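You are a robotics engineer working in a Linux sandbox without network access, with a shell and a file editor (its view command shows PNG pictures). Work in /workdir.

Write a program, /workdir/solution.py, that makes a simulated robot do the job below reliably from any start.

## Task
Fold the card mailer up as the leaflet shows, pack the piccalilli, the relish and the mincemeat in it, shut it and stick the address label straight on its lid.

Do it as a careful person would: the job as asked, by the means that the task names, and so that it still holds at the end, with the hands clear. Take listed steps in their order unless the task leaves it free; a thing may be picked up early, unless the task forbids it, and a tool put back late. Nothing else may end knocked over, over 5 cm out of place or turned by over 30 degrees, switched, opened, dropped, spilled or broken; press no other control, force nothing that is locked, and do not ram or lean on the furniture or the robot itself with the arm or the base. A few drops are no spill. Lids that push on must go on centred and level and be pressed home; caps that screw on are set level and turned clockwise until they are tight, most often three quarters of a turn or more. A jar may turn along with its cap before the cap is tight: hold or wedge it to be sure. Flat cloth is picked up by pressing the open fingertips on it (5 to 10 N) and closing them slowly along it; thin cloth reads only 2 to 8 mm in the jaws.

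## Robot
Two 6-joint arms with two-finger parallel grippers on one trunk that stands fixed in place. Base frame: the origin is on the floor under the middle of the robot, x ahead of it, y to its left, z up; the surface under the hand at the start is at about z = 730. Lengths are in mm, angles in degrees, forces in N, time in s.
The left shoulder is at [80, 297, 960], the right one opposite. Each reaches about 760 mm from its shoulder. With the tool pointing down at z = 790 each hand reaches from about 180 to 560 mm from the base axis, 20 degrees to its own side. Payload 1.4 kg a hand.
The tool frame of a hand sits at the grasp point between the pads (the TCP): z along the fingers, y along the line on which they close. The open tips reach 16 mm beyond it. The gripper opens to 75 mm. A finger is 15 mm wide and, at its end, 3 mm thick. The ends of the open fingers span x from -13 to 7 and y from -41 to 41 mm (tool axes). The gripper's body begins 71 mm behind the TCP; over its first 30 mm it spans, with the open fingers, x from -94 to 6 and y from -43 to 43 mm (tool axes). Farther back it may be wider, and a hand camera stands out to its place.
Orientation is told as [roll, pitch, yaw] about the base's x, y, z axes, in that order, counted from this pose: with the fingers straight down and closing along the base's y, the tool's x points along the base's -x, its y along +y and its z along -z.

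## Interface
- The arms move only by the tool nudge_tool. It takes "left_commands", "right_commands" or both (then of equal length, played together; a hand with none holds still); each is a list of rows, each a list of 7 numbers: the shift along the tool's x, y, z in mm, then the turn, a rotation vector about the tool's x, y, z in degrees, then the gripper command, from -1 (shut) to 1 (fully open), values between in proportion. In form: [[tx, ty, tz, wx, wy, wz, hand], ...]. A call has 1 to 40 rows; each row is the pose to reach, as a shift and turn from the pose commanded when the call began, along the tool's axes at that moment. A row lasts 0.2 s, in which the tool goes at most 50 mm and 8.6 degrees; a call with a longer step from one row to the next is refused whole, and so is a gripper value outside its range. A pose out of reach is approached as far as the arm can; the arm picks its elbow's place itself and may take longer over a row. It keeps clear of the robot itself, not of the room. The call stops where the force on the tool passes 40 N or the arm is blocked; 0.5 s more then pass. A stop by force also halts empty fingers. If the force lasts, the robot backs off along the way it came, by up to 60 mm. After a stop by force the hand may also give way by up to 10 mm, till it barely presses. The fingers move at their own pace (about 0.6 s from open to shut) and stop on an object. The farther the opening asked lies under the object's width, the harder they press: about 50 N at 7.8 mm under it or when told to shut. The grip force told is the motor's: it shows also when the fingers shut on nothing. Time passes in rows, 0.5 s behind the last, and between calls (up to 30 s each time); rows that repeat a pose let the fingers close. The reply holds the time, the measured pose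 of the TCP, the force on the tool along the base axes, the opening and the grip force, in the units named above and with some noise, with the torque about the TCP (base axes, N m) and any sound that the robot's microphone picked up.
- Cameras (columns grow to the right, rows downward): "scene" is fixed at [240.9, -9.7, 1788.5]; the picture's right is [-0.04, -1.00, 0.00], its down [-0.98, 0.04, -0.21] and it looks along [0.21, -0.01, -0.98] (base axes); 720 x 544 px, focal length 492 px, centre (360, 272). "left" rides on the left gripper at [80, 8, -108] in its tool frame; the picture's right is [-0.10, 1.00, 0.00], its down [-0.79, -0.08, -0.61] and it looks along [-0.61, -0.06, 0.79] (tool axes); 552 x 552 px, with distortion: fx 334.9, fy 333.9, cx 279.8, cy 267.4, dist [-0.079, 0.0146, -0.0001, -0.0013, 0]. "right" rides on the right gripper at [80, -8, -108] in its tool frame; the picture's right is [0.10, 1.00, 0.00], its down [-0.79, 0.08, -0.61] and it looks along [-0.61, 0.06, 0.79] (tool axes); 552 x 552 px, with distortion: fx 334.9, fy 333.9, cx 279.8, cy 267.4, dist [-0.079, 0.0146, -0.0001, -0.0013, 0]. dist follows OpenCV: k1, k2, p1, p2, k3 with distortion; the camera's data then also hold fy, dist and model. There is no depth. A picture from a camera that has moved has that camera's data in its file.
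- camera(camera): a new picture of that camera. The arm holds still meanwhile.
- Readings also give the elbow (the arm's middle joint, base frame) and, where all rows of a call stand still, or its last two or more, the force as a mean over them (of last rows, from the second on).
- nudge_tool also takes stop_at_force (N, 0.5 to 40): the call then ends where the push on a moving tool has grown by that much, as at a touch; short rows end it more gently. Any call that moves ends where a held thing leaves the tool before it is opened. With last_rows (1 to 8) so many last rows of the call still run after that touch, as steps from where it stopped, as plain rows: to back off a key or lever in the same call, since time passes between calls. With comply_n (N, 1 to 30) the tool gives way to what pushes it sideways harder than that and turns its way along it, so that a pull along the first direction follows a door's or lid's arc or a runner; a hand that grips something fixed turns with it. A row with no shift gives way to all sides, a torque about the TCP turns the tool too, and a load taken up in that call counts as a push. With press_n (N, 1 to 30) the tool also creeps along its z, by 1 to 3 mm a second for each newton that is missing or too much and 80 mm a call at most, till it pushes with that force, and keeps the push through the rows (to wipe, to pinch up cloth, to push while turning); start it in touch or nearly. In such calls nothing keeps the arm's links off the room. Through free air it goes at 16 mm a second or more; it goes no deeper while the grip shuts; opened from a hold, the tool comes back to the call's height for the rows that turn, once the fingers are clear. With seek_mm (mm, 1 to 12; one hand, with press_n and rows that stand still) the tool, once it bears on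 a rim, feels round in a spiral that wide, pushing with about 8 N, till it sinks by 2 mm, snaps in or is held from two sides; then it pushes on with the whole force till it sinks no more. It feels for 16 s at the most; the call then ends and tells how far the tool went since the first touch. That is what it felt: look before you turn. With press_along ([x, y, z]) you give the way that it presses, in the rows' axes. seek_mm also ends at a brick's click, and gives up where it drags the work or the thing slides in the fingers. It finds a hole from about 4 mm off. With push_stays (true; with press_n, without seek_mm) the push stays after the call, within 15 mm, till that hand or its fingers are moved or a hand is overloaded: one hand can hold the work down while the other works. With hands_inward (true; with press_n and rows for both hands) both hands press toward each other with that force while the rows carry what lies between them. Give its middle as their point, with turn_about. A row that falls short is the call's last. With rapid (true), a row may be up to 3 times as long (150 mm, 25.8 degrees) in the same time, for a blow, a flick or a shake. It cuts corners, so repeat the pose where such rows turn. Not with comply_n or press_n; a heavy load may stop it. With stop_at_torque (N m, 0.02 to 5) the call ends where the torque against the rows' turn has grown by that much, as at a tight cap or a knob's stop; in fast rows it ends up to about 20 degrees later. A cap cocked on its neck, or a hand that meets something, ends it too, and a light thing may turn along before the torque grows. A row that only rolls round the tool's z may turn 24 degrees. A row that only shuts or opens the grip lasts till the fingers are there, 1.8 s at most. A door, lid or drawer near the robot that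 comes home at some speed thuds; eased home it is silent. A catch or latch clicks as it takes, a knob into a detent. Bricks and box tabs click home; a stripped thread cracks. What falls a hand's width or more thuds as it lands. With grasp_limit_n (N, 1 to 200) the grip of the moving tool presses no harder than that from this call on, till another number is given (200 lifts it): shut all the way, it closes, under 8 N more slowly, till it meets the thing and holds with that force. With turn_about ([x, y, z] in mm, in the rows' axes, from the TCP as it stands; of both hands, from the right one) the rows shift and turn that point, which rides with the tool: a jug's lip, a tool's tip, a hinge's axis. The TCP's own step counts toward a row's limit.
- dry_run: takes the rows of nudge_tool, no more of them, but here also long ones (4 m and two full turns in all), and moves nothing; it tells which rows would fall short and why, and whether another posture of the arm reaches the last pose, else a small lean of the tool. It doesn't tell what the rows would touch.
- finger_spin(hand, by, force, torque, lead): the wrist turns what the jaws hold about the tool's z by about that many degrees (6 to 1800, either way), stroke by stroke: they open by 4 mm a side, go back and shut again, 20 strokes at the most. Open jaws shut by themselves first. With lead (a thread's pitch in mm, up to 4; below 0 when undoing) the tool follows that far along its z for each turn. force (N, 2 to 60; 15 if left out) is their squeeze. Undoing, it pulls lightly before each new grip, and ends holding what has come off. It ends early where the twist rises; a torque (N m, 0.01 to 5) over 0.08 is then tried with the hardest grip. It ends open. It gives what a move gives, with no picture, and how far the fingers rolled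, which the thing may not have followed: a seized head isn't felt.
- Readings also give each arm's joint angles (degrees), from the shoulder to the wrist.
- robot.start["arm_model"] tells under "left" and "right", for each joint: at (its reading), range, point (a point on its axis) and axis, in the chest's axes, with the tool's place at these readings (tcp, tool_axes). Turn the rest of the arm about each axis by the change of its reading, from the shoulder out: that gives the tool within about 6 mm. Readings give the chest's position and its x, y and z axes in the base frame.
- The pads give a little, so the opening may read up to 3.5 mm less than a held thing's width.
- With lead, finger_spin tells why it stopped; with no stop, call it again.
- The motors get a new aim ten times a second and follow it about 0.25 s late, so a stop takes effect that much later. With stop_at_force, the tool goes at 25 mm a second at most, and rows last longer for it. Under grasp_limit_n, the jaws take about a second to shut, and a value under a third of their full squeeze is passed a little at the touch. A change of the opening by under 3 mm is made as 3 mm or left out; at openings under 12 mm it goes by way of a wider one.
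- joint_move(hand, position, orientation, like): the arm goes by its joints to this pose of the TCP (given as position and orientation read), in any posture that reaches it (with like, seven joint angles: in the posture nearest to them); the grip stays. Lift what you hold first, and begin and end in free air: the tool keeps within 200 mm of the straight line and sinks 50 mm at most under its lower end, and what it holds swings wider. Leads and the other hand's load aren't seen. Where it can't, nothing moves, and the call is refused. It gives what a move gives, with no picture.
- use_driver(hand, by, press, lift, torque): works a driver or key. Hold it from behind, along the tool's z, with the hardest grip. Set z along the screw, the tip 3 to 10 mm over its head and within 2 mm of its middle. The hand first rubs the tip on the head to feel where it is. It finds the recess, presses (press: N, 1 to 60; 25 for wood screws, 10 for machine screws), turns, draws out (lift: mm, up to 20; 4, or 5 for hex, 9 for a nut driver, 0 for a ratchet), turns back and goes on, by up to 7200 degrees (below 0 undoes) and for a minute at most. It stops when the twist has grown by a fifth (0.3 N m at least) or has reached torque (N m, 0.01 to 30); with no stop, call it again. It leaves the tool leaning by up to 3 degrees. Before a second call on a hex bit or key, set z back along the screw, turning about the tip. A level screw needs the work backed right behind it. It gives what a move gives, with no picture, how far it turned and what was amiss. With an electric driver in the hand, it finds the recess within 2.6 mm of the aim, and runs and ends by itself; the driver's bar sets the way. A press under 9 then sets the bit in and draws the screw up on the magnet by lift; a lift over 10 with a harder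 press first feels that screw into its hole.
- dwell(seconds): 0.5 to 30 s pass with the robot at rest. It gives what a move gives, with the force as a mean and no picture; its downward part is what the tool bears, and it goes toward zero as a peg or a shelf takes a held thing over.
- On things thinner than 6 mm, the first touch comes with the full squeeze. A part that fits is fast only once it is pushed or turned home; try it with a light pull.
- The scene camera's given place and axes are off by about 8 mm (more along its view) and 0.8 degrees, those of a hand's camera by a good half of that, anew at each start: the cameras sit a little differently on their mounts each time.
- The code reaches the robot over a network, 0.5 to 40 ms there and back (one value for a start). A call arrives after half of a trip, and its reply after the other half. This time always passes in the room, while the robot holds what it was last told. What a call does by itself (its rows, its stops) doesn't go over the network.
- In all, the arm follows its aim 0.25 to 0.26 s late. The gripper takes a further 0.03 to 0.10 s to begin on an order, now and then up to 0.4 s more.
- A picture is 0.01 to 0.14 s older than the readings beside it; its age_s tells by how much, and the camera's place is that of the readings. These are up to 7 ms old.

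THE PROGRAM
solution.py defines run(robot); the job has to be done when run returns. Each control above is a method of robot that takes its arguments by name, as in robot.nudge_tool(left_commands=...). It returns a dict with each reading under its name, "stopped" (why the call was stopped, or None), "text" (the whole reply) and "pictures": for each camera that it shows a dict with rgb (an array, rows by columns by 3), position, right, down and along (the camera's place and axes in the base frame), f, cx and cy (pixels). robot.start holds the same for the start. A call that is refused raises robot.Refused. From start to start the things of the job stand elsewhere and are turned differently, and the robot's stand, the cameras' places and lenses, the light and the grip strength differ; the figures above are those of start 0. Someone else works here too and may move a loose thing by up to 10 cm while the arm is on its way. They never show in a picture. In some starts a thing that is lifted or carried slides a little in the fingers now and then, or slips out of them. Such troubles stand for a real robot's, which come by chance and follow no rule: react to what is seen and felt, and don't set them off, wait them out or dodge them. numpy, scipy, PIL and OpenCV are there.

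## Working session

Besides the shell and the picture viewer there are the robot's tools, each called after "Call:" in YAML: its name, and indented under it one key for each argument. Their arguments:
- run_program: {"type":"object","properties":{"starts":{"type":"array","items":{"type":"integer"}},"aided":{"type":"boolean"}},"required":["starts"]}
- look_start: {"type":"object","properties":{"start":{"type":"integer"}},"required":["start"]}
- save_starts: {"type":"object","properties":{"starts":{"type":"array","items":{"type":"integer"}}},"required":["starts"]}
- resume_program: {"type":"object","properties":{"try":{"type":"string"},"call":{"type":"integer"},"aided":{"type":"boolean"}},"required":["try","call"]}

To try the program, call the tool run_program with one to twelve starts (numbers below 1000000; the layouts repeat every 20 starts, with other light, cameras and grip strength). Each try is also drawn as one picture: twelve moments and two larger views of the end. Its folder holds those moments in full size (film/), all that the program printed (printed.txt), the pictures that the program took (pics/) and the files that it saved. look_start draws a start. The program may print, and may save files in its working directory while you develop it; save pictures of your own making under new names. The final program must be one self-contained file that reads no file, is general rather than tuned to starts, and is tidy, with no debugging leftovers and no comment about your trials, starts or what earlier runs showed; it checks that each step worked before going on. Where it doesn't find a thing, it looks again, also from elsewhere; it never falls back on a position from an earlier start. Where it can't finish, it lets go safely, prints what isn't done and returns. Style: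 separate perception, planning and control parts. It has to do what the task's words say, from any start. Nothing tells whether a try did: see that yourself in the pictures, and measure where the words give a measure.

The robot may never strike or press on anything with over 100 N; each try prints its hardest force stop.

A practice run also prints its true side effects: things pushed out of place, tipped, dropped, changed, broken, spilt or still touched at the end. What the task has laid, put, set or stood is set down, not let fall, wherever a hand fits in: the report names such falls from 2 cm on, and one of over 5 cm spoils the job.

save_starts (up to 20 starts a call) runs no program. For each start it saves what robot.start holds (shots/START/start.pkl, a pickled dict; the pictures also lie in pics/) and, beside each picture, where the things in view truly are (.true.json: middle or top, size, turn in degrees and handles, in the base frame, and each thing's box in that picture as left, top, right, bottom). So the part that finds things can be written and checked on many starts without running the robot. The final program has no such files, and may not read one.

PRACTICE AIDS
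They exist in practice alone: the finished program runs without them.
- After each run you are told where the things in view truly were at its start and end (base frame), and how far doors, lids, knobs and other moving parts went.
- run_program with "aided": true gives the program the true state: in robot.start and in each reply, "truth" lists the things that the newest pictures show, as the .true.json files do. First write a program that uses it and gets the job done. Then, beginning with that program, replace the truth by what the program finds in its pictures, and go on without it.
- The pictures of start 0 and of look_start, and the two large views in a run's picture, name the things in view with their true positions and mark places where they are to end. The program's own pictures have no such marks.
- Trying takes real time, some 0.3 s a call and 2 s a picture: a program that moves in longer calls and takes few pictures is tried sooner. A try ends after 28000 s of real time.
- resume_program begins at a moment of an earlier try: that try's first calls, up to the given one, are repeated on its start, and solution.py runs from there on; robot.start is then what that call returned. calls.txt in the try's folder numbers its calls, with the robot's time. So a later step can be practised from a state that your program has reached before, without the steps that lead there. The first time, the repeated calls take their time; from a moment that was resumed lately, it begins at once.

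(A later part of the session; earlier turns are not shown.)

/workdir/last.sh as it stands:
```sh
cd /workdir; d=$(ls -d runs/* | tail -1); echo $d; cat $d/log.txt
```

```bash
cd /workdir && cat src/e_job.py x.py lib.py dev.py
```

```text
# ======================================================================
# The job
# ======================================================================

class Job:
    def __init__(self, robot):
        self.rig = Rig(robot)
        self.left, self.right = self.rig.left, self.rig.right
        self.box = None

    def park(self, *arms):
        self.rig.play({arm: by_joints(arm, arm.wanted, park_pose(arm)) for arm in arms})

    def survey(self):
        rig = self.rig
        self.park(self.left, self.right)
        scene = View(rig.robot.camera(camera="scene")["pictures"]["scene"])
        blank, _ = find_blank(scene, CARD_Z, (360, -60), 240, np.arange(-10, 10.1, 2))
        for arm in (self.left, self.right):
            views = []
            for tool in survey_poses(arm, blank):
                rig.travel(arm, tool)
                views.append(rig.look(arm))
                arm.cal.add(views[-1], arm.q, arm.lead, blank)
            ends = [finger_tip(views, arm.cal.given_mount, end) for end in Calibration.FINGER_ENDS]
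            if all(e is not None for e in ends):
                arm.cal.ends = (views[0], np.array(ends))
            self.park(arm)
        self.box = calibrate([self.left.cal, self.right.cal], blank)
        for arm in (self.left, self.right):
            arm.wanted = arm.pose

    # ------------------------------------------------------------------ moving and holding

    def stance(self, arm):
        return Stance(arm, arm.straining(arm.wanted, arm.push), arm.opening)

    def go(self, arm, goal, width):
        cloud = np.vstack([self.mailer.cloud(), self.things()])
        path = plan_route(arm, goal, width, cloud, self.stance(self.rig.other(arm)))
        arm.opening, arm.trim = width, np.zeros(6)
        self.rig.play({arm: path}, rest=1)

    def stow(self, arm):
        self.go(arm, park_pose(arm), arm.opening)

    def stroke(self, arm, touches, turns=ANY_WAY, **ways):
        return Stroke(arm, touches, turns, self.things(), **ways)

    def plan_hold(self, strokes, spots, force):
        """The pose of the hand that holds the mailer down, and the poses of the other hand's strokes beside it."""
        holder = self.rig.other(strokes[0].arm)
        holder.tip = fingertip(0, 0)
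        mailers = [touch.mailer for stroke in strokes for touch in stroke.touches]
        best = (np.inf, None, None)
        for hold, cost in holding_poses(holder, spots, force, mailers, self.things()):
            if cost < best[0]:
                paths, costs = zip(*(s.best(Stance(holder, holder.straining(hold, -force * Z), 0.0)) for s in strokes))
                best = min(best, (cost + sum(costs), hold, paths), key=lambda plan: plan[0])
        if best[1] is None:
            raise Trouble("there is no room for both hands at the mailer")
        self.note("hold", holder, best[0], [best[1]])
        for path in best[2]:
            self.note("push", strokes[0].arm, 0, path)
        return best[1:]

    def hold(self, arm, tool, force):
        arm.tip = fingertip(0, 0)
        self.go(arm, shifted(tool, 22 * Z), 0)
        self.rig.drive(arm, [shifted(tool, 4 * Z), tool, tool], [0 * Z, -Z, -force * Z])

    def let_go(self, arm, away=25 * Z):
        arm.trim = np.zeros(6)
        self.rig.drive(arm, [arm.wanted, shifted(arm.wanted, away)], [0 * Z, 0 * Z], rest=0)

    def sweep(self, arm, touches, tools, insist=1, step=12.0):
        """Pushes a panel through these touches."""
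        arm.tip = fingertip(touches[-1].width, touches[-1].finger, touches[-1].depth)
        self.rig.drive(arm, tools, [t.push for t in touches], step)
        for _ in range(insist):
            if np.linalg.norm(arm.miss) > 2.5:
                arm.insist()
                self.rig.drive(arm, [arm.wanted], [arm.push])
        self.report(arm, "sweep")

    def back_off(self, arm, tools, step=18.0):
        arm.trim = np.zeros(6)
        self.rig.drive(arm, tools, np.zeros((len(tools), 3)), step, rest=0)

    # ------------------------------------------------------------------ folding the tray

    def raise_front_edge(self):
        """Pinches the flat front wall between its edge and the floor, and rolls the hand to lift the edge."""
        rig, arm, place = self.rig, self.right, self.mailer.place

        def tool(roll, x, z):
            axes = turn(Y, roll) @ tool_axes(90)
            return place @ pose(axes, vec(x, -35, z) - axes @ arm.tip)

        arm.tip = fingertip(75, -1)
        self.go(arm, tool(-2.5, -33, 25), 75)
        rig.move(arm, tool(-2.5, -33, 7), step=8)
        rig.settle(arm)
        rig.drive(arm, [tool(-2.5, -33, 0), tool(-3, -33, 0)], [0 * Z, -14 * Z], step=3)
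        arm.tip = fingertip(67, -1)
        rig.move(arm, tool(-3, -35, 0), width=67, push=-26 * Z)
        arm.tip = fingertip(65, -1)
        rig.move(arm, tool(-3, -37, 0), width=52, push=-26 * Z, grasp_limit_n=17, rest=5)
        arm.tip = fingertip(arm.width, -1)
        rig.drive(arm, [tool(26, -37, 0)], [-26 * Z], swing=2)
        rig.move(arm, tool(26, -35, 0), width=75, push=-14 * Z, grasp_limit_n=200)
        self.let_go(arm)

    def fold_front_wall(self):
        arm, holder, mailer = self.right, self.left, self.mailer
        touches = front_wall_stroke(mailer, -42, 1, 131)
        turns = gripping(mailer.direction("base", X), -Z, range(-32, 33, 8), (-5, -9))
        hold, (tools,) = self.plan_hold([self.stroke(arm, touches, turns, upright=0.008, turning=10)],
                                        spots_on(mailer, "base", (2, 12), (25, 40, 55)), 28)
        self.go(arm, shifted(tools[0], 25 * Z), 70)
        self.hold(holder, hold, 28)
        self.sweep(arm, touches[:1], tools[:1], 0, 8)
        self.sweep(arm, touches[1:2], tools[1:2], 0, 6)
        self.sweep(arm, touches[2:], tools[2:], 1, 6)
        self.back_off(arm, tools[-2:5:-1] + [shifted(tools[6], 40 * Z)])
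        self.let_go(holder)

    def raise_lid(self):
        """One hand presses the raised front edge down, which tips the lid up; the other goes under the lid."""
        rig, arm, holder, mailer = self.rig, self.right, self.left, self.mailer
        low, high = (tipped(mailer, angle).bent({"front wall": angle}) for angle in (5, mailer.angles["front wall"]))
        touches = [lid_touch(low, -1, 10, 0, (28, 3)), lid_touch(low, -1, 12, 0, (0, 3))]
        touches += back_wall_stroke(mailer, -1, (15, 30, 48, 66, 88))
        hold, (tools,) = self.plan_hold([self.stroke(arm, touches, turning=30)],
                                        spots_on(mailer, "base", (-15, 5, 25), (0, 25, 50)), 24)
        press, _ = holding_poses(holder, spots_on(high, "front wall", (-90,), (30,)), 8, [high], self.things(), 1)[0]
        self.go(arm, shifted(tools[0], 12 * Z), 60)
        self.hold(holder, press, 8)
        self.sweep(arm, touches[:2], tools[:2], 0, 8)
        self.let_go(holder)
        self.mailer = tipped(mailer, 5)
        self.hold(holder, hold, 24)
        self.sweep(arm, touches[2:], tools[2:], 0)
        self.back_off(arm, tools[-2:2:-1] + [tools[3] @ pose(None, -50 * Z)])
        self.let_go(holder)
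        self.mailer = mailer

    def fold_back_wall(self):
        arm, holder, mailer = self.right, self.left, self.mailer
        touches = back_wall_stroke(mailer, -1, np.linspace(mailer.angles["back wall"] - 14, 134, 7))
        hold, (tools,) = self.plan_hold([self.stroke(arm, touches, turning=30)],
                                        spots_on(mailer, "left outer wall", (-20, 0), (135, 160, 180)), 28)
        self.go(arm, tools[0] @ pose(None, -50 * Z), 60)
        self.hold(holder, hold, 28)
        self.sweep(arm, touches[:4], tools[:4], 0)
        self.sweep(arm, touches[4:], tools[4:], 0)
        self.back_off(arm, tools[-2:1:-1] + [tools[2] @ pose(None, -55 * Z)])
        self.let_go(holder)

    def make_room(self, arm, tools):
        """Stows the other arm if it stands in the way."""
        other = self.rig.other(arm)
        if arms_margin(arm, np.array(tools), 75.0, self.stance(other)).min() < 15:
            self.stow(other)

    def release(self, arm, width, back):
        self.rig.grip(arm, width, rows=1, grasp_limit_n=200)
        self.back_off(arm, [arm.wanted @ pose(None, -back * Z)])

    def fold_ears(self, side):
        arm = self.rig.arms[side]
        holder, mailer = self.rig.other(arm), self.mailer
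        strokes = [ear_stroke(mailer, side, end, 152) for end in ("front", "back")]
        spots = spots_on(mailer, "base", (-20, 0, 20), holder.side * vec(0, 25, 50))
        hold, paths = self.plan_hold([self.stroke(arm, touches) for touches in strokes], spots, 16)
        self.go(arm, paths[0][0] @ pose(None, -35 * Z), 0)
        self.hold(holder, hold, 16)
        for end, touches, tools in zip(("front", "back"), strokes, paths):
            self.go(arm, tools[0] @ pose(None, -35 * Z), 0)
            self.sweep(arm, touches, tools, 1, 9)
            self.back_off(arm, tools[-2:2:-1] + [tools[3] @ pose(None, -45 * Z)])
            self.mailer = self.mailer.bent({f"{side} {end} ear": 85})
        self.let_go(holder)

    def fold_side_wall(self, side):
        arm = self.rig.arms[side]
        rig, holder, mailer = self.rig, self.rig.other(arm), self.mailer
        inward = mailer.direction("base", -arm.side * Y)
        half_up = rolled(mailer, side, 47, 4)
        raising, rolling = side_flap_stroke(mailer, side, -22), inner_wall_stroke(half_up, side, -20)
        spots = spots_on(mailer, "base", (-20, 0, 20), holder.side * vec(10, 30, 50))
        strokes = [self.stroke(arm, touches, gripping(inward, -Z, range(-40, 41, 5), (tilt,)), turning=11)
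                   for touches, tilt in ((raising, -8), (rolling, 0))]
        hold, (first, second) = self.plan_hold(strokes, spots, 24)
        self.make_room(arm, first[:1])
        self.go(arm, shifted(first[0], 22 * Z), 40)
        self.hold(holder, hold, 24)
        self.sweep(arm, raising[:1], first[:1], 0, 8)
        self.sweep(arm, raising[1:2], first[1:2], 0, 5)
        self.sweep(arm, raising[2:5], first[2:5], 0, 6)
        self.sweep(arm, raising[5:], first[5:], 0, 12)
        self.back_off(arm, first[-2:5:-1] + [shifted(first[6], 30 * Z), shifted(second[0], 35 * Z)])
        self.mailer = half_up
        self.sweep(arm, rolling[:4], second[:4], 0, 12)
        self.sweep(arm, rolling[4:7], second[4:7], 0, 7)
        self.sweep(arm, rolling[7:], second[7:], 0, 6)
        arm.tip = fingertip(0, 0)
        rig.move(arm, shifted(arm.wanted, -11 * inward), width=0, rest=4)
        self.report(arm, "squeeze")
        self.release(arm, 30, 50)
        self.let_go(holder)
# helpers for experiments only
import sys; sys.path.insert(0,'/workdir')
from lib import *
import pickle, json, builtins, os, time
FAKE=False
def truth(r):
    return {t['name'].replace('card mailer ','').replace('card mailer','M'):t for t in r.get('truth',[])}
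KEYS=['time','_position','_orientation','_ft_force','_moment','_width','_grip_force','_joint','_elbow','chest','joints allow','mean force','stops so far']
def extra(r): return ' | '.join(l for l in r['text'].split('\n') if not any(k in l.split(':')[0] for k in KEYS))
def log(*a):
    if os.getcwd()=='/workdir': return builtins.print(*a)
    with open('log.txt','a') as f: builtins.print(*a,file=f)
class Tap:
    """counts calls so that a saved state can be resumed"""
    def __init__(s,robot,n=0): s._r=robot; s.n=n; s.start=robot.start; s.Refused=robot.Refused; s.seen=truth(robot.start)
    def __getattr__(s,k):
        f=getattr(s._r,k)
        def g(**kw):
            r=f(**kw); s.n+=1; s.seen.update(truth(r))
            if r.get('stopped') or (k=='nudge_tool' and extra(r)): log('   call',s.n,k,extra(r)[:230])
            return r
        return g
def save(job,name):
    r=job.rig.robot; job.rig.robot=None; job.seen=getattr(r,'seen',{})
    d=os.path.basename(os.getcwd())
    pickle.dump((job,r.n),open(('/tmp/fake_' if d=='workdir' else '')+name+'.pkl','wb')); job.rig.robot=r; log('SAVED',name,d,r.n)
def restore(robot,path):
    job,n=pickle.load(open('/workdir/runs/'+path+'.pkl' if path[0]!='/' else path,'rb'))
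    if robot is None:
        job.rig.robot=Fake(n); job.rig.robot.seen=getattr(job,'seen',{}); Rig.send=fake_send
    else:
        job.rig.robot=Tap(robot,n); job.rig.note(robot.start); job.rig.robot.seen={**getattr(job,'seen',{}),**job.rig.robot.seen}
    for a in job.rig.arms.values():
        a.kin.screws=screws(a.kin.points,a.kin.axes)
        for k,v in dict(tip=vec(0,0,16),push=np.zeros(3),opening=37.5*(getattr(a,'grip',1)+1)).items():
            if not hasattr(a,k): setattr(a,k,v)
    if not hasattr(job,'mailer'): job.mailer=Mailer(job.box); job.home=job.box
    return job
class Fake:
    def __init__(s,n): s.n=n; s.t=0
    def camera(s,camera): return {}
def fake_send(self,commands,**o):
    rows=max(len(c) for c in commands.values()); self.robot.t+=rows*.2+.5; self.robot.n+=1
    for a,c in commands.items():
        g=min(platform_gap(t,a.opening) for t in c)
        if g<3: log('   PLATFORM gap',a.hand,round(g))
        b=self.other(a); g=arms_margin(a,np.array(c),a.opening,Stance(b,b.told[None],b.opening)).min()
        if g<-10: log('   ARMS',a.hand,round(g),self.robot.n)
        a.told=c[-1]; a.q=a.cal.motor_angles(a.cal.solve(a.wanted),a.lead); a.width=a.opening
    self.reply={**self.reply,'time':round(self.robot.t,1),'truth':[],'stopped':None}
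    return True
def isfake(job): return isinstance(job.rig.robot,Fake)
def state(r):
    T=truth(r); m=T.get('M')
    ab=lambda n:''.join(w[0] for w in n.split()) if n!='lid' else 'lid'
    return (f"M{[int(v) for v in m['centre']]} y{m['yaw']:.0f} t{m['tilt']:.0f} " if m else '')+' '.join(f"{ab(n)}={t['now']:.0f}" for n,t in sorted(T.items()) if 'now' in t and abs(t['now'])>1.4)
def at(R,p,pt=(0,0,16)): return pose(R,np.asarray(p,float)-R@np.asarray(pt,float))
def scene(job,s=''):
    r=job.rig.robot.camera(camera='scene'); log('scene',s,state(r)); return r
def felt(a):
    tool,points,axes=a.kin.chain(a.links)
    J=np.cross(axes,apply(tool,a.tip)-points)/1000
    lag=a.lag; eff=a.STIFFNESS*(lag-a.FRICTION*a.way); s=a.STIFFNESS*a.FRICTION
    return np.linalg.lstsq(J/s[:,None],eff/s,rcond=None)[0]
def rep(job,a,s=''):
    if isfake(job): return
    log(s,f't={job.rig.reply["time"]:.0f}',a.hand[0],apply(inverse(job.mailer.place),a.at).round(0),'miss',a.miss.round(0),'felt',felt(a).round(0),f'w{a.width:.0f}',state(job.rig.reply))
def describe(t):
    z=t[:3,2]; lean=float(lean_of(t[:3,:3])); tw=math.degrees(math.atan2(z[1],z[0]))
    R=turn(np.cross(heading(tw),Z),lean).T@t[:3,:3]@TOOL_DOWN if lean>.1 else t[:3,:3]@TOOL_DOWN
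    return f"{yaw_of(R):.0f}/{lean:.0f}/{tw if lean>.1 else 0:.0f}"
def _note(self,what,arm,cost,tools):
    d=[describe(t) for t in tools]; log('  ',what,arm.hand[0],f'{cost:.0f}',' '.join(x for i,x in enumerate(d) if i==0 or x!=d[i-1]))
Job.note=_note
def _things(self):
    out=[Block(self.home,(107,228),(-395,-277),(-3,73)).edges(12),Block(self.home,(290,330),(-230,230),(-3,250)).edges(20)]
    for n in ('piccalilli','relish','mincemeat'):
        t=self.rig.robot.seen.get(n)
        if t: out.append(np.array([vec(*t['centre'])+21*heading(h)+z*Z for h in range(0,360,30) for z in (0,19)]+[vec(*t['centre'])+19*Z]))
    return np.vstack(out)
def _observe(self,guess=None):
    """truth-based stand-in for vision"""
    self.mailer=self.mailer.bent(guess or {})
    if isfake(self): return
    r=self.rig.robot.camera(camera='scene'); T={**truth(self.rig.reply),**truth(r)}; m=T.get('M'); place=self.mailer.place
    if m:
        ax=[math.degrees(math.atan2(*(np.array(T[n]['axis'][1::-1])*s))) -90 for n,s in(('front wall',1),('back wall',-1)) if n in T]
        place=flat_pose(m['centre'][0],m['centre'][1],np.mean(ax) if ax else m['yaw']+90,CARD_Z)
    self.mailer=Mailer(place,{**self.mailer.angles,**{n:t['now'] for n,t in T.items() if n in PANELS and 'now' in t}})
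    log('observe',f'{yaw_of(place):.1f}',state({'truth':list(T.values())}))
if not hasattr(Job,'things'): Job.things=_things
if not hasattr(Job,'observe'): Job.observe=_observe
Job.report=lambda self,arm,s: rep(self,arm,s)
if not hasattr(Job,'work_place'): Job.work_place=lambda self: self.mailer.place
import glob
for _f in sorted(glob.glob('/workdir/src/*.py')): exec(compile(open(_f).read(),_f,'exec'))
np.set_printoptions(suppress=True,precision=1,linewidth=200)
import json,pickle,numpy as np,cv2
from PIL import Image
from scipy.spatial.transform import Rotation as Rot
np.set_printoptions(suppress=True,precision=2,linewidth=200)
def load(p):
    d=json.load(open(p+'.json')); d={k:(np.array(v) if isinstance(v,list) else v) for k,v in d.items()}
    d['rgb']=np.array(Image.open(p+'.png').convert('RGB')); return d
def KD(d): return np.array([[d['f'],0,d['cx']],[0,d.get('fy',d['f']),d['cy']],[0,0,1.]]),np.array(d.get('dist',np.zeros(5)),float)
def sheet(paths,out,cols=3,size=None):
    ims=[Image.open(p).convert('RGB') if isinstance(p,str) else Image.fromarray(p) for p in paths]
    if size: ims=[i.resize((size,int(size*i.height/i.width)),Image.LANCZOS) for i in ims]
    w=max(i.width for i in ims);h=max(i.height for i in ims)
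    W=Image.new('RGB',(w*min(cols,len(ims)),h*((len(ims)+cols-1)//cols)))
    for j,i in enumerate(ims): W.paste(i,((j%cols)*w,(j//cols)*h))
    W.save(out)
```

```bash
cd /workdir && cat src/b_see.py; ls runs; ls runs/035_start2 | head -30
```

```text
# ======================================================================
# Perception
# ======================================================================

class View:
    """A picture with its lens and the place of its camera."""

    def __init__(self, data):
        self.rgb = np.asarray(data["rgb"])
        self.f = vec(data["f"], data.get("fy", data["f"]))
        self.centre = vec(data["cx"], data["cy"]) - 0.5
        self.dist = np.array(data.get("dist", np.zeros(5)), float)
        axes = np.array([data["right"], data["down"], data["along"]], float).T
        self.given = pose(Rotation.from_matrix(axes).as_matrix(), data["position"])
        self.pose = self.given
        self.image = cv2.GaussianBlur(self.rgb.astype(np.float32), (0, 0), 0.7)

    def project(self, points, camera=None):
        """Pixels of points in the room; those out of sight come far outside the picture."""
        p = apply(inverse(self.pose if camera is None else camera), points)
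        depth = np.maximum(p[..., 2], 1e-3)
        x, y = p[..., 0] / depth, p[..., 1] / depth
        r2 = np.minimum(x * x + y * y, 4.0)
        k1, k2, p1, p2, k3 = self.dist
        gain = 1 + r2 * (k1 + r2 * (k2 + r2 * k3))
        u = x * gain + 2 * p1 * x * y + p2 * (r2 + 2 * x * x)
        v = y * gain + p1 * (r2 + 2 * y * y) + 2 * p2 * x * y
        pixels = np.stack([u, v], -1) * self.f + self.centre
        return np.where((p[..., 2:] > 15) & (r2[..., None] < 4), pixels, -1e4)

    def rays(self, pixels):
        lens = np.array([[self.f[0], 0, self.centre[0]], [0, self.f[1], self.centre[1]], [0, 0, 1]])
        flat = cv2.undistortPoints(np.asarray(pixels, float).reshape(-1, 1, 2), lens, self.dist)[:, 0]
        return np.c_[flat, np.ones(len(flat))] @ self.pose[:3, :3].T

    def on_level(self, pixels, z):
        rays = self.rays(pixels)
        return self.pose[:3, 3] + rays * ((z - self.pose[2, 3]) / rays[:, 2:])

    def inside(self, pixels, margin=2):
        h, w = self.rgb.shape[:2]
        return np.all((pixels >= margin) & (pixels <= vec(w - 1, h - 1) - margin), -1)

    def sample(self, pixels, image=None):
        p = np.asarray(pixels, np.float32)
        grid = p.reshape(-1, 1, 2) if p.ndim == 2 else p
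        out = cv2.remap(self.image if image is None else image, grid[..., 0].copy(), grid[..., 1].copy(),
                        cv2.INTER_LINEAR)
        return out[:, 0] if p.ndim == 2 else out


def is_green(rgb):
    r, g, b = np.moveaxis(rgb + 4.0, -1, 0)
    return (g > 1.12 * r) & (g > 1.0 * b) & (g > 22)


def is_card(rgb):
    r, g, b = np.moveaxis(rgb + 4.0, -1, 0)
    return (r > 1.0 * g) & (r < 1.5 * g) & (g > 1.08 * b) & (g < 2.0 * b) & (r > 100)


BLANK = mirrored([(-93.7, 0.1), (-95, 5), (-98.8, 8.9), (-104, 10.3), (-104, 88), (-102, 88.1), (-100.5, 109.3),
                  (-86.1, 134.3), (-58.3, 134.3), (-52.9, 130), (-52.7, 143.8), (-48.9, 143.9), (-45.7, 200.7),
                  (-9.5, 200.7), (-9, 203.6), (9, 203.6), (9.5, 200.7), (45.7, 200.7), (48.9, 143.9), (52.7, 143.8),
                  (52.9, 130), (58.3, 134.3), (86.1, 134.3), (100.5, 109.3), (102, 87.4), (108.1, 86.9),
                  (111.4, 93.8), (117.3, 101.2), (126.4, 109.3), (137.3, 116.6), (148.5, 122.9), (181.4, 122.9),
                  (196.4, 80.5), (202, 80), (202, 74.7), (227.9, 74.7), (235.8, 73.2), (243.1, 68.4),
                  (248.1, 61.2), (249.7, 52.4)])


def find_blank(view, z, centre, reach, yaws, cell=3.0):
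    """The flat blank's pose on the level z, by matching its shape; and the share of it that agrees."""
    half = int((reach + 290) / cell)
    steps = np.arange(-half, half + 1) * cell
    gx, gy = np.meshgrid(centre[0] + steps, centre[1] + steps, indexing="ij")
    colours = view.sample(view.project(np.stack([gx, gy, np.full_like(gx, z)], -1)))
    card, green = is_card(colours).astype(np.float32), is_green(colours).astype(np.float32)
    size = int(290 / cell)
    best = (-np.inf, None)
    for yaw in yaws:
        shape = np.zeros((2 * size + 1, 2 * size + 1), np.uint8)
        corners = (BLANK @ turn(Z, yaw)[:2, :2].T / cell + size)[:, ::-1]
        cv2.fillPoly(shape, [np.round(corners * 16).astype(np.int32)], 1, shift=4)
        disc = cv2.getStructuringElement(cv2.MORPH_ELLIPSE, (11, 11))
        rim = (cv2.dilate(shape, disc) - shape).astype(np.float32)
        hem = (shape - cv2.erode(shape, disc)).astype(np.float32)
        score = (cv2.matchTemplate(green, rim - shape, cv2.TM_CCORR)
                 + cv2.matchTemplate(card, hem - rim, cv2.TM_CCORR)) / (rim.sum() + hem.sum())
        i, j = np.unravel_index(score.argmax(), score.shape)
        if score[i, j] > best[0]:
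            best = (score[i, j], flat_pose(gx[i + size, j + size], gy[i + size, j + size], yaw, z))
    return best[1], best[0]


def card_edges(view, points, tangents, outward, camera, reach):
    """Where card meets the green board near these model points: (indices, pixels, normals)."""
    pixels = view.project(points, camera)
    along = view.project(points + 0.5 * tangents, camera) - pixels
    normals = along[:, ::-1] * (1, -1) / np.maximum(np.linalg.norm(along, axis=1), 1e-9)[:, None]
    normals *= np.sign(np.sum(normals * (view.project(points + 0.5 * outward, camera) - pixels), 1))[:, None]
    steps = np.arange(-reach - 6, reach + 6.1, 0.5)
    lines = pixels[:, None] + steps[None, :, None] * normals[:, None]
    colours = view.sample(lines)
    red = colours[..., 0]
    drop = red[:, 10:-14] - red[:, 14:-10]
    good = is_card(colours[:, 6:-18]) & is_green(colours[:, 24:]) & view.inside(lines[:, 12:-12], 6)
    merit = np.where(good, drop * (1 - 0.3 * np.abs(steps[12:-12]) / reach), 0)
    merit[:, [0, -1]] = 0
    at = merit.argmax(1)
    rows = np.flatnonzero((merit.max(1) > 12) & (at > 0))
    at = at[rows]
    a, b, c = drop[rows, at - 1], drop[rows, at], drop[rows, at + 1]
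    peak = (b >= a) & (b >= c)
    offset = steps[12:-12][at] + 0.25 * (a - c) / np.minimum(a - 2 * b + c, -1e-6)
    rows = rows[peak]
    return rows, pixels[rows] + offset[peak, None] * normals[rows], normals[rows]


def fit_camera_to_blank(view, blank, camera):
    """The camera's pose that lays the blank's outline on the picture, with the edges used."""
    flat, direction = along_outline(BLANK, 4.0, 6.0)
    points = apply(blank, lift(flat))
    tangents = lift(direction) @ blank[:3, :3].T
    outward = np.cross(Z, tangents)
    for reach in (22, 12, 6, 3):
        rows, pixels, normals = card_edges(view, points, tangents, outward, camera, reach)
        if len(rows) < 40:
            return None

        def misfit(x):
            off = np.sum((view.project(points[rows], camera @ twist(x)) - pixels) * normals, 1)
            return np.r_[off, x[:3] / 60, x[3:] / 12]

        fit = least_squares(misfit, np.zeros(6), loss="soft_l1", f_scale=reach / 8)
        camera = camera @ twist(fit.x)
    return camera, points[rows], pixels, normals, fit.fun[:-6]


def finger_tip(views, mount, guess):
    """The pixel of an open finger's end, from pictures in which card or board lies behind it."""
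    view = views[0]
    centre = view.project(guess, mount)
    ahead = unit(centre - view.project(guess - 12 * Z, mount))
    across = ahead[::-1] * (1, -1)
    steps = np.arange(-30, 30.1, 0.25)
    grid = centre + steps[:, None, None] * ahead + steps[None, :, None] * across
    found = []
    for view in views:
        colours = view.sample(grid)
        behind = np.median(colours[-40:].reshape(-1, 3), 0)
        finger = ~(is_card(colours) | is_green(colours))
        if finger[-40:].mean() > 0.03 or not 0.1 < finger[:40].mean() < 0.8:
            continue
        _, parts = cv2.connectedComponents(cv2.morphologyEx(finger.astype(np.uint8), cv2.MORPH_OPEN, np.ones((9, 9))))
        part = parts == np.bincount(parts[:20].ravel())[1:].argmax() + 1 if parts[:20].any() else None
        if part is None:
            continue
        end = np.flatnonzero(part.any(1))[-1]
        if not 40 < end < len(steps) - 40 or part[end - 20:end].sum(1).max() > 48:
            continue
        middle = int(np.nonzero(part[end - 14:end - 4])[1].mean())
        line = colours[end - 20:end + 24, middle - 2:middle + 3].mean(1)
        inner, outer = line[:6].mean(0), line[-6:].mean(0)
        if np.linalg.norm(inner - outer) < 25:
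            continue
        reach = ((line - outer) @ (inner - outer)).sum() / np.sum((inner - outer) ** 2)
        band = colours[end - 14:end - 4, max(middle - 28, 0):middle + 29].mean(0)
        weight = np.linalg.norm(band - outer, axis=1) > 0.5 * np.linalg.norm(inner - outer)
        side = steps[max(middle - 28, 0) + np.flatnonzero(weight)].mean()
        found.append(centre + (steps[end - 20] + 0.25 * reach) * ahead + side * across)
    return np.median(found, 0) if found else None


class Calibration:
    """Where a hand truly is, given its joints' readings and the side on which their play lies."""

    GIVE = vec(0.065, 0.065, 0.065, 0.52, 0.52, 0.52)
    PRIOR = np.r_[[0] * 12, GIVE, -0.18, -0.06, -0.04, -0.08, -0.1, -0.15, [0] * 6]
    SPREAD = np.r_[[3.5] * 3, [0.4] * 3, [2.0] * 6, 0.5 * GIVE, [0.08] * 6, [6.0] * 3, [0.8] * 3]
    PIVOT = pose(None, (350, 0, 780))
    FINGER_ENDS = (vec(4.5, -38.5, 16.5), vec(4.5, 38.5, 16.5))

    def __init__(self, kin, mount):
        self.kin, self.given_mount = kin, mount
        self.sightings, self.ends = [], None
        self.set(self.PRIOR)

    def set(self, x):
        self.x = x
        self.mount = self.given_mount @ twist(x[:6])
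        self.offset, self.sag, self.play = x[6:12], x[12:18], x[18:24]
        self.stand = self.PIVOT @ twist(x[24:]) @ inverse(self.PIVOT)

    def link_angles(self, q, lead, weight=None):
        return q + self.offset + self.sag * (self.kin.weight(q) if weight is None else weight) + self.play * lead

    def motor_angles(self, q, lead):
        return q - self.offset - self.sag * self.kin.weight(q) - self.play * lead

    def tool(self, links):
        return self.stand @ self.kin.forward(links)

    def solve(self, tool):
        return self.kin.solve(inverse(self.stand) @ tool)

    def add(self, view, q, lead, blank):
        """Takes in a picture of the flat blank; tells whether the blank was found in it."""
        seen, score = find_blank(view, blank[2, 3], blank[:2, 3], 70, np.arange(-10, 10.1, 2.5) + yaw_of(blank))
        fit = fit_camera_to_blank(view, np.eye(4), inverse(seen) @ view.pose) if score > 0.15 else None
        if fit is None or len(fit[1]) < 70 or np.std(fit[4]) > 0.45:
            return False
        camera, points, pixels, normals, misfit = fit
        slopes = np.array([np.sum((view.project(points, camera @ twist(step)) - pixels) * normals, 1) - misfit
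                           for step in 0.01 * np.eye(6)]).T / 0.01
        doubt = np.linalg.inv(slopes.T @ slopes * 375 / len(points)) + np.diag([0.09] * 3 + [0.0025] * 3)
        self.sightings.append((q, lead, self.kin.weight(q), inverse(camera), np.linalg.cholesky(np.linalg.inv(doubt)).T))
        return True

    def misfit(self, x, blank):
        self.set(x)
        back = inverse(blank)
        parts = [scale @ untwist(seen @ back @ self.tool(self.link_angles(q, lead, weight)) @ self.mount)
                 for q, lead, weight, seen, scale in self.sightings]
        if self.ends is not None:
            view, pixels = self.ends
            parts.append((view.project(np.array(self.FINGER_ENDS), self.mount) - pixels).ravel() / 0.25)
        return np.concatenate(parts + [(x - self.PRIOR) / self.SPREAD])


def yaw_of(t):
    return math.degrees(math.atan2(t[1, 0], t[0, 0]))


def calibrate(calibrations, blank):
    """Fits the hands' calibrations to their sightings; returns the blank's pose that goes with them."""
    size = len(Calibration.PRIOR)

    def placed(x):
        return blank @ flat_pose(*x[:3])

    def misfit(x):
        return np.concatenate([x[:3] / (20, 20, 2)] + [c.misfit(x[3 + i * size:3 + (i + 1) * size], placed(x))
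                                                       for i, c in enumerate(calibrations)])

    x = least_squares(misfit, np.r_[0, 0, 0, np.concatenate([c.x for c in calibrations])], max_nfev=8).x
    x = least_squares(misfit, x, loss="soft_l1", f_scale=1.5, max_nfev=12).x
    misfit(x)
    return placed(x)
002_start6
003_start6
004_start18
004_start2
005_start18
005_start2
006_start2
007_start2
008_start2
009_start2
010_start2
011_start2
012_start2
013_start2
014_start2
015_start2
016_start2
017_start2
018_start2
019_start2
020_start2
021_start2
022_start2
023_start2
024_start2
025_start2
026_start2
027_start2
028_start2
029_start2
030_start2
031_start2
032_start2
033_start2
034_start2
035_start2
a.pkl
b.pkl
c.pkl
calls.txt
film
film.png
l.pkl
log.txt
pics
printed.txt
solution.py
```

View /workdir/v/leaf.png

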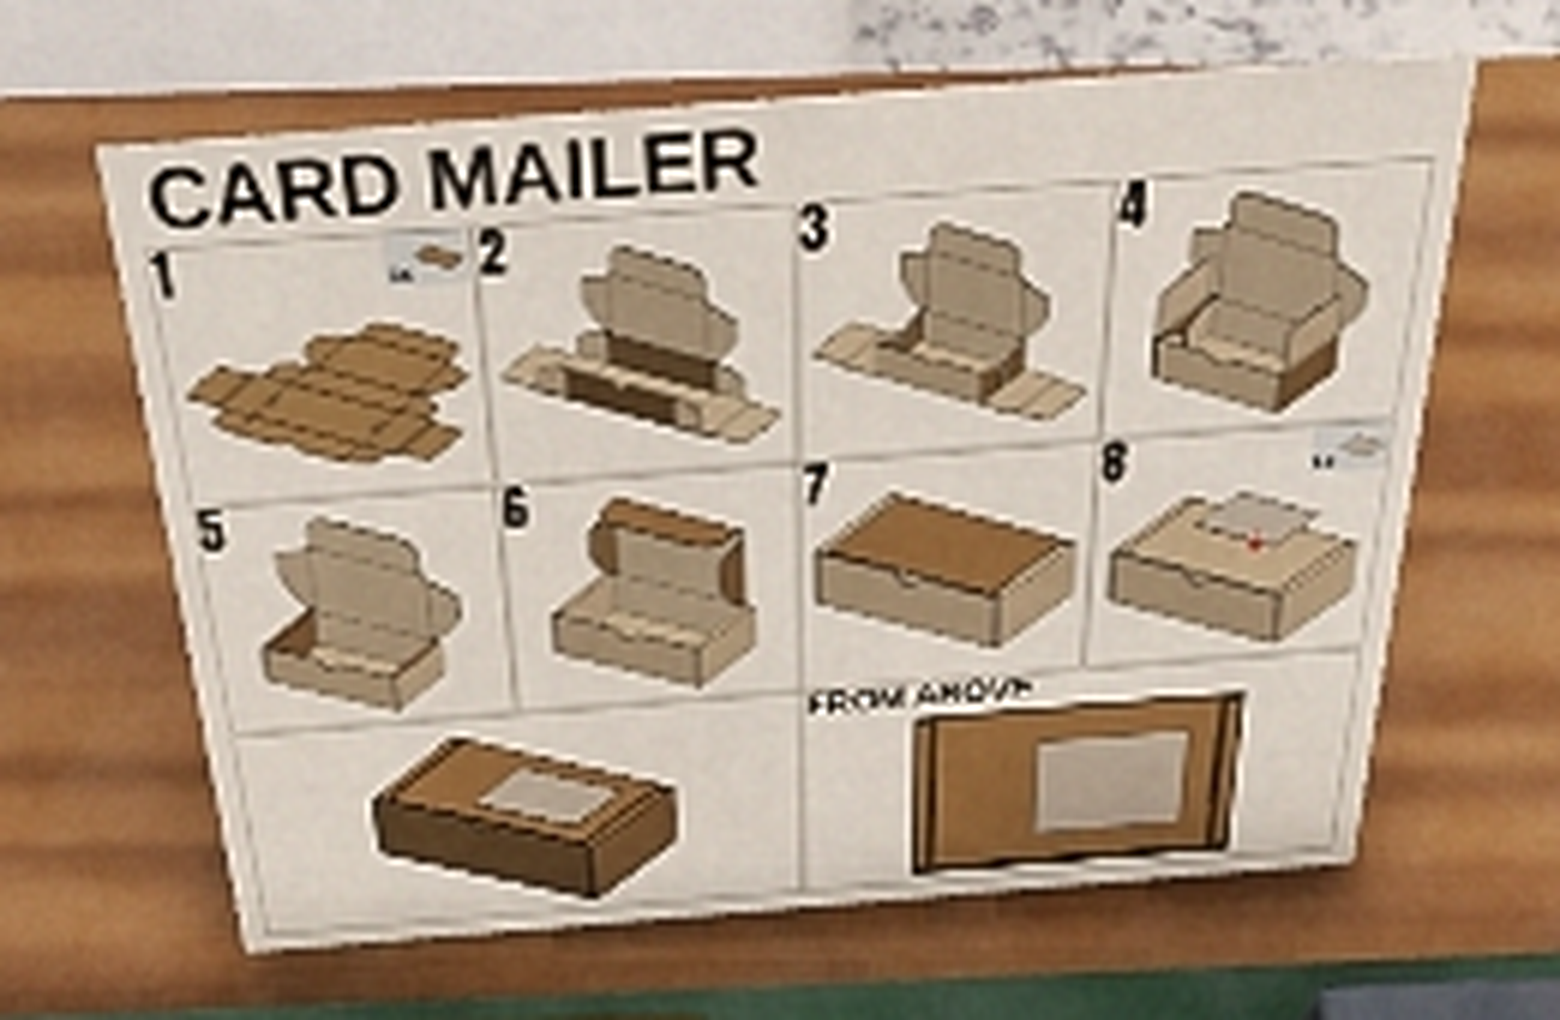

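```bash
cd /workdir && sh last.sh; ls runs/035_start2/film runs/035_start2/pics | head -60; tail -40 runs/035_start2/calls.txt | cut -c1-150
```

```text
runs/035_start2
   hold l 39 -120/20/-60
   push r 0 -20/58/60 0/58/60 20/58/60 40/45/80 60/45/80 80/45/80
sweep t=204 r [214. -75.  20.] miss [ 1. -0.  5.] felt [ 1.  1. -1.] w60 M[346, -30, 748] y-90 t8 fw=8
sweep t=217 r [ 77. -93. 162.] miss [ 18. -18.  12.] felt [-1.  7. -7.] w60 M[348, -29, 740] y-89 t0 bw=77 fw=10 lid=12
observe 0.6 M[348, -29, 740] y-89 t0 bw=33 fw=10
SAVED l 035_start2 87
   hold l 14 0/20/-90
   push r 0 91/9/59 91/17/74 91/12/43 91/17/74
   call 88 nudge_tool right hand out of reach, approached as far as the arm can: row 8 (row 8: the arm would meet the other arm; short by 13.0 mm and 5.0 degrees)
sweep t=239 r [-125.  -54.    5.] miss [ -7. -12.  -1.] felt [-0.  1. -2.] w70 M[348, -29, 740] y-89 t0 bw=33 fw=10
sweep t=240 r [-110.  -56.    6.] miss [ -4. -14.   0.] felt [ 3.  2. -2.] w70 M[348, -29, 740] y-89 t0 bw=33 fw=10
sweep t=246 r [-27. -52.  29.] miss [  4. -10.   1.] felt [ 3.  3. -6.] w70 M[348, -29, 740] y-89 t0 bw=33 fw=138 lfe=-6 rfe=-6
observe 0.6 M[348, -29, 740] y-89 t0 bw=33 fw=73
SAVED a 035_start2 97
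   hold l 36 30/10/-90
   push r 0 0/58/60 20/45/80 40/45/80 60/45/80 80/45/80 100/45/80 120/45/100
sweep t=267 r [ 67. -76. 159.] miss [-11.  -2.   0.] felt [-1.  1. -0.] w60 M[348, -29, 741] y-89 t0 bw=80 lid=8
sweep t=271 r [-71. -84. 108.] miss [-1. -9.  2.] felt [ 1.  7. -9.] w60 M[348, -29, 741] y-89 t0 fw=73 lbe=-2 lid=14
observe 0.6 M[348, -29, 741] y-90 t0 bw=68
SAVED b 035_start2 105
   hold l 21 30/10/-30
   push r 0 -80/45/160 -80/30/140 -80/30/80 -80/15/100 -60/15/120 -60/30/100
   push r 0 -40/30/120 -40/30/140 -60/30/120 -60/30/80 -60/30/60 -60/45/60
sweep t=303 r [-41. -63.  25.] miss [-5. -1.  3.] felt [ 1.  5. -2.] w0 M[347, -29, 740] y-90 t0 bw=68 fw=57 rfe=-2
sweep t=317 r [ 37. -66.  20.] miss [-3. -5. -2.] felt [ 4. 10. -5.] w0 M[347, -29, 740] y-90 t0 bw=64 fw=57 rbe=14 rfe=-2
observe 0.0 M[347, -29, 740] y-90 t0 bw=60 fw=57 rbe=14 rfe=-2
   hold r 20 0/20/60
   push l 0 60/15/-160 40/15/180 40/15/140 40/15/-140
   push l 0 -80/30/-20 -60/30/-20 -60/30/-40 -80/45/-80 -80/30/-80
sweep t=342 l [-51.  60.  24.] miss [-9. -2. -1.] felt [1. 1. 0.] w0 M[346, -29, 740] y-90 t0 bw=60 fw=57 rbe=14 rfe=-2
sweep t=356 l [47. 59. 27.] miss [ 4. -2.  3.] felt [-0. -0. -1.] w0 M[347, -29, 740] y-90 t0 bw=49 fw=57 rbe=14
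observe 0.0 M[347, -29, 740] y-90 t0 bw=49 fw=57 rbe=14
SAVED c 035_start2 131
runs/035_start2/film:
00_185s.png
01_199s.png
02_212s.png
03_223s.png
04_239s.png
05_252s.png
06_267s.png
07_295s.png
08_316s.png
09_341s.png
10_360s.png
11_360s.png

runs/035_start2/pics:
102_scene.json
102_scene.png
117_scene.json
117_scene.png
129_scene.json
129_scene.png
138_scene.json
138_scene.png
153_scene.json
153_scene.png
168_scene.json
168_scene.png
92 240.4 s nudge_tool
93 245.2 s nudge_tool
94 246.1 s nudge_tool
95 248.5 s nudge_tool
96 251.6 s nudge_tool
97 251.6 s camera
98 256.9 s nudge_tool
99 258.9 s nudge_tool
100 262.2 s nudge_tool
101 267.0 s nudge_tool
102 270.7 s nudge_tool
103 275.2 s nudge_tool
104 278.4 s nudge_tool
105 278.4 s camera
106 289.7 s nudge_tool
107 292.9 s nudge_tool
108 295.4 s nudge_tool
109 296.4 s nudge_tool
110 302.5 s nudge_tool
111 303.4 s nudge_tool
112 306.4 s nudge_tool
113 310.7 s nudge_tool
114 316.1 s nudge_tool
115 317.0 s nudge_tool
116 319.6 s nudge_tool
117 321.9 s nudge_tool
118 321.9 s camera
119 329.3 s nudge_tool
120 332.6 s nudge_tool
121 335.2 s nudge_tool
122 336.1 s nudge_tool
123 341.1 s nudge_tool
124 342.0 s nudge_tool
125 344.6 s nudge_tool
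126 348.9 s nudge_tool
127 354.7 s nudge_tool
128 355.6 s nudge_tool
129 357.9 s nudge_tool
130 360.3 s nudge_tool
131 360.3 s camera
```

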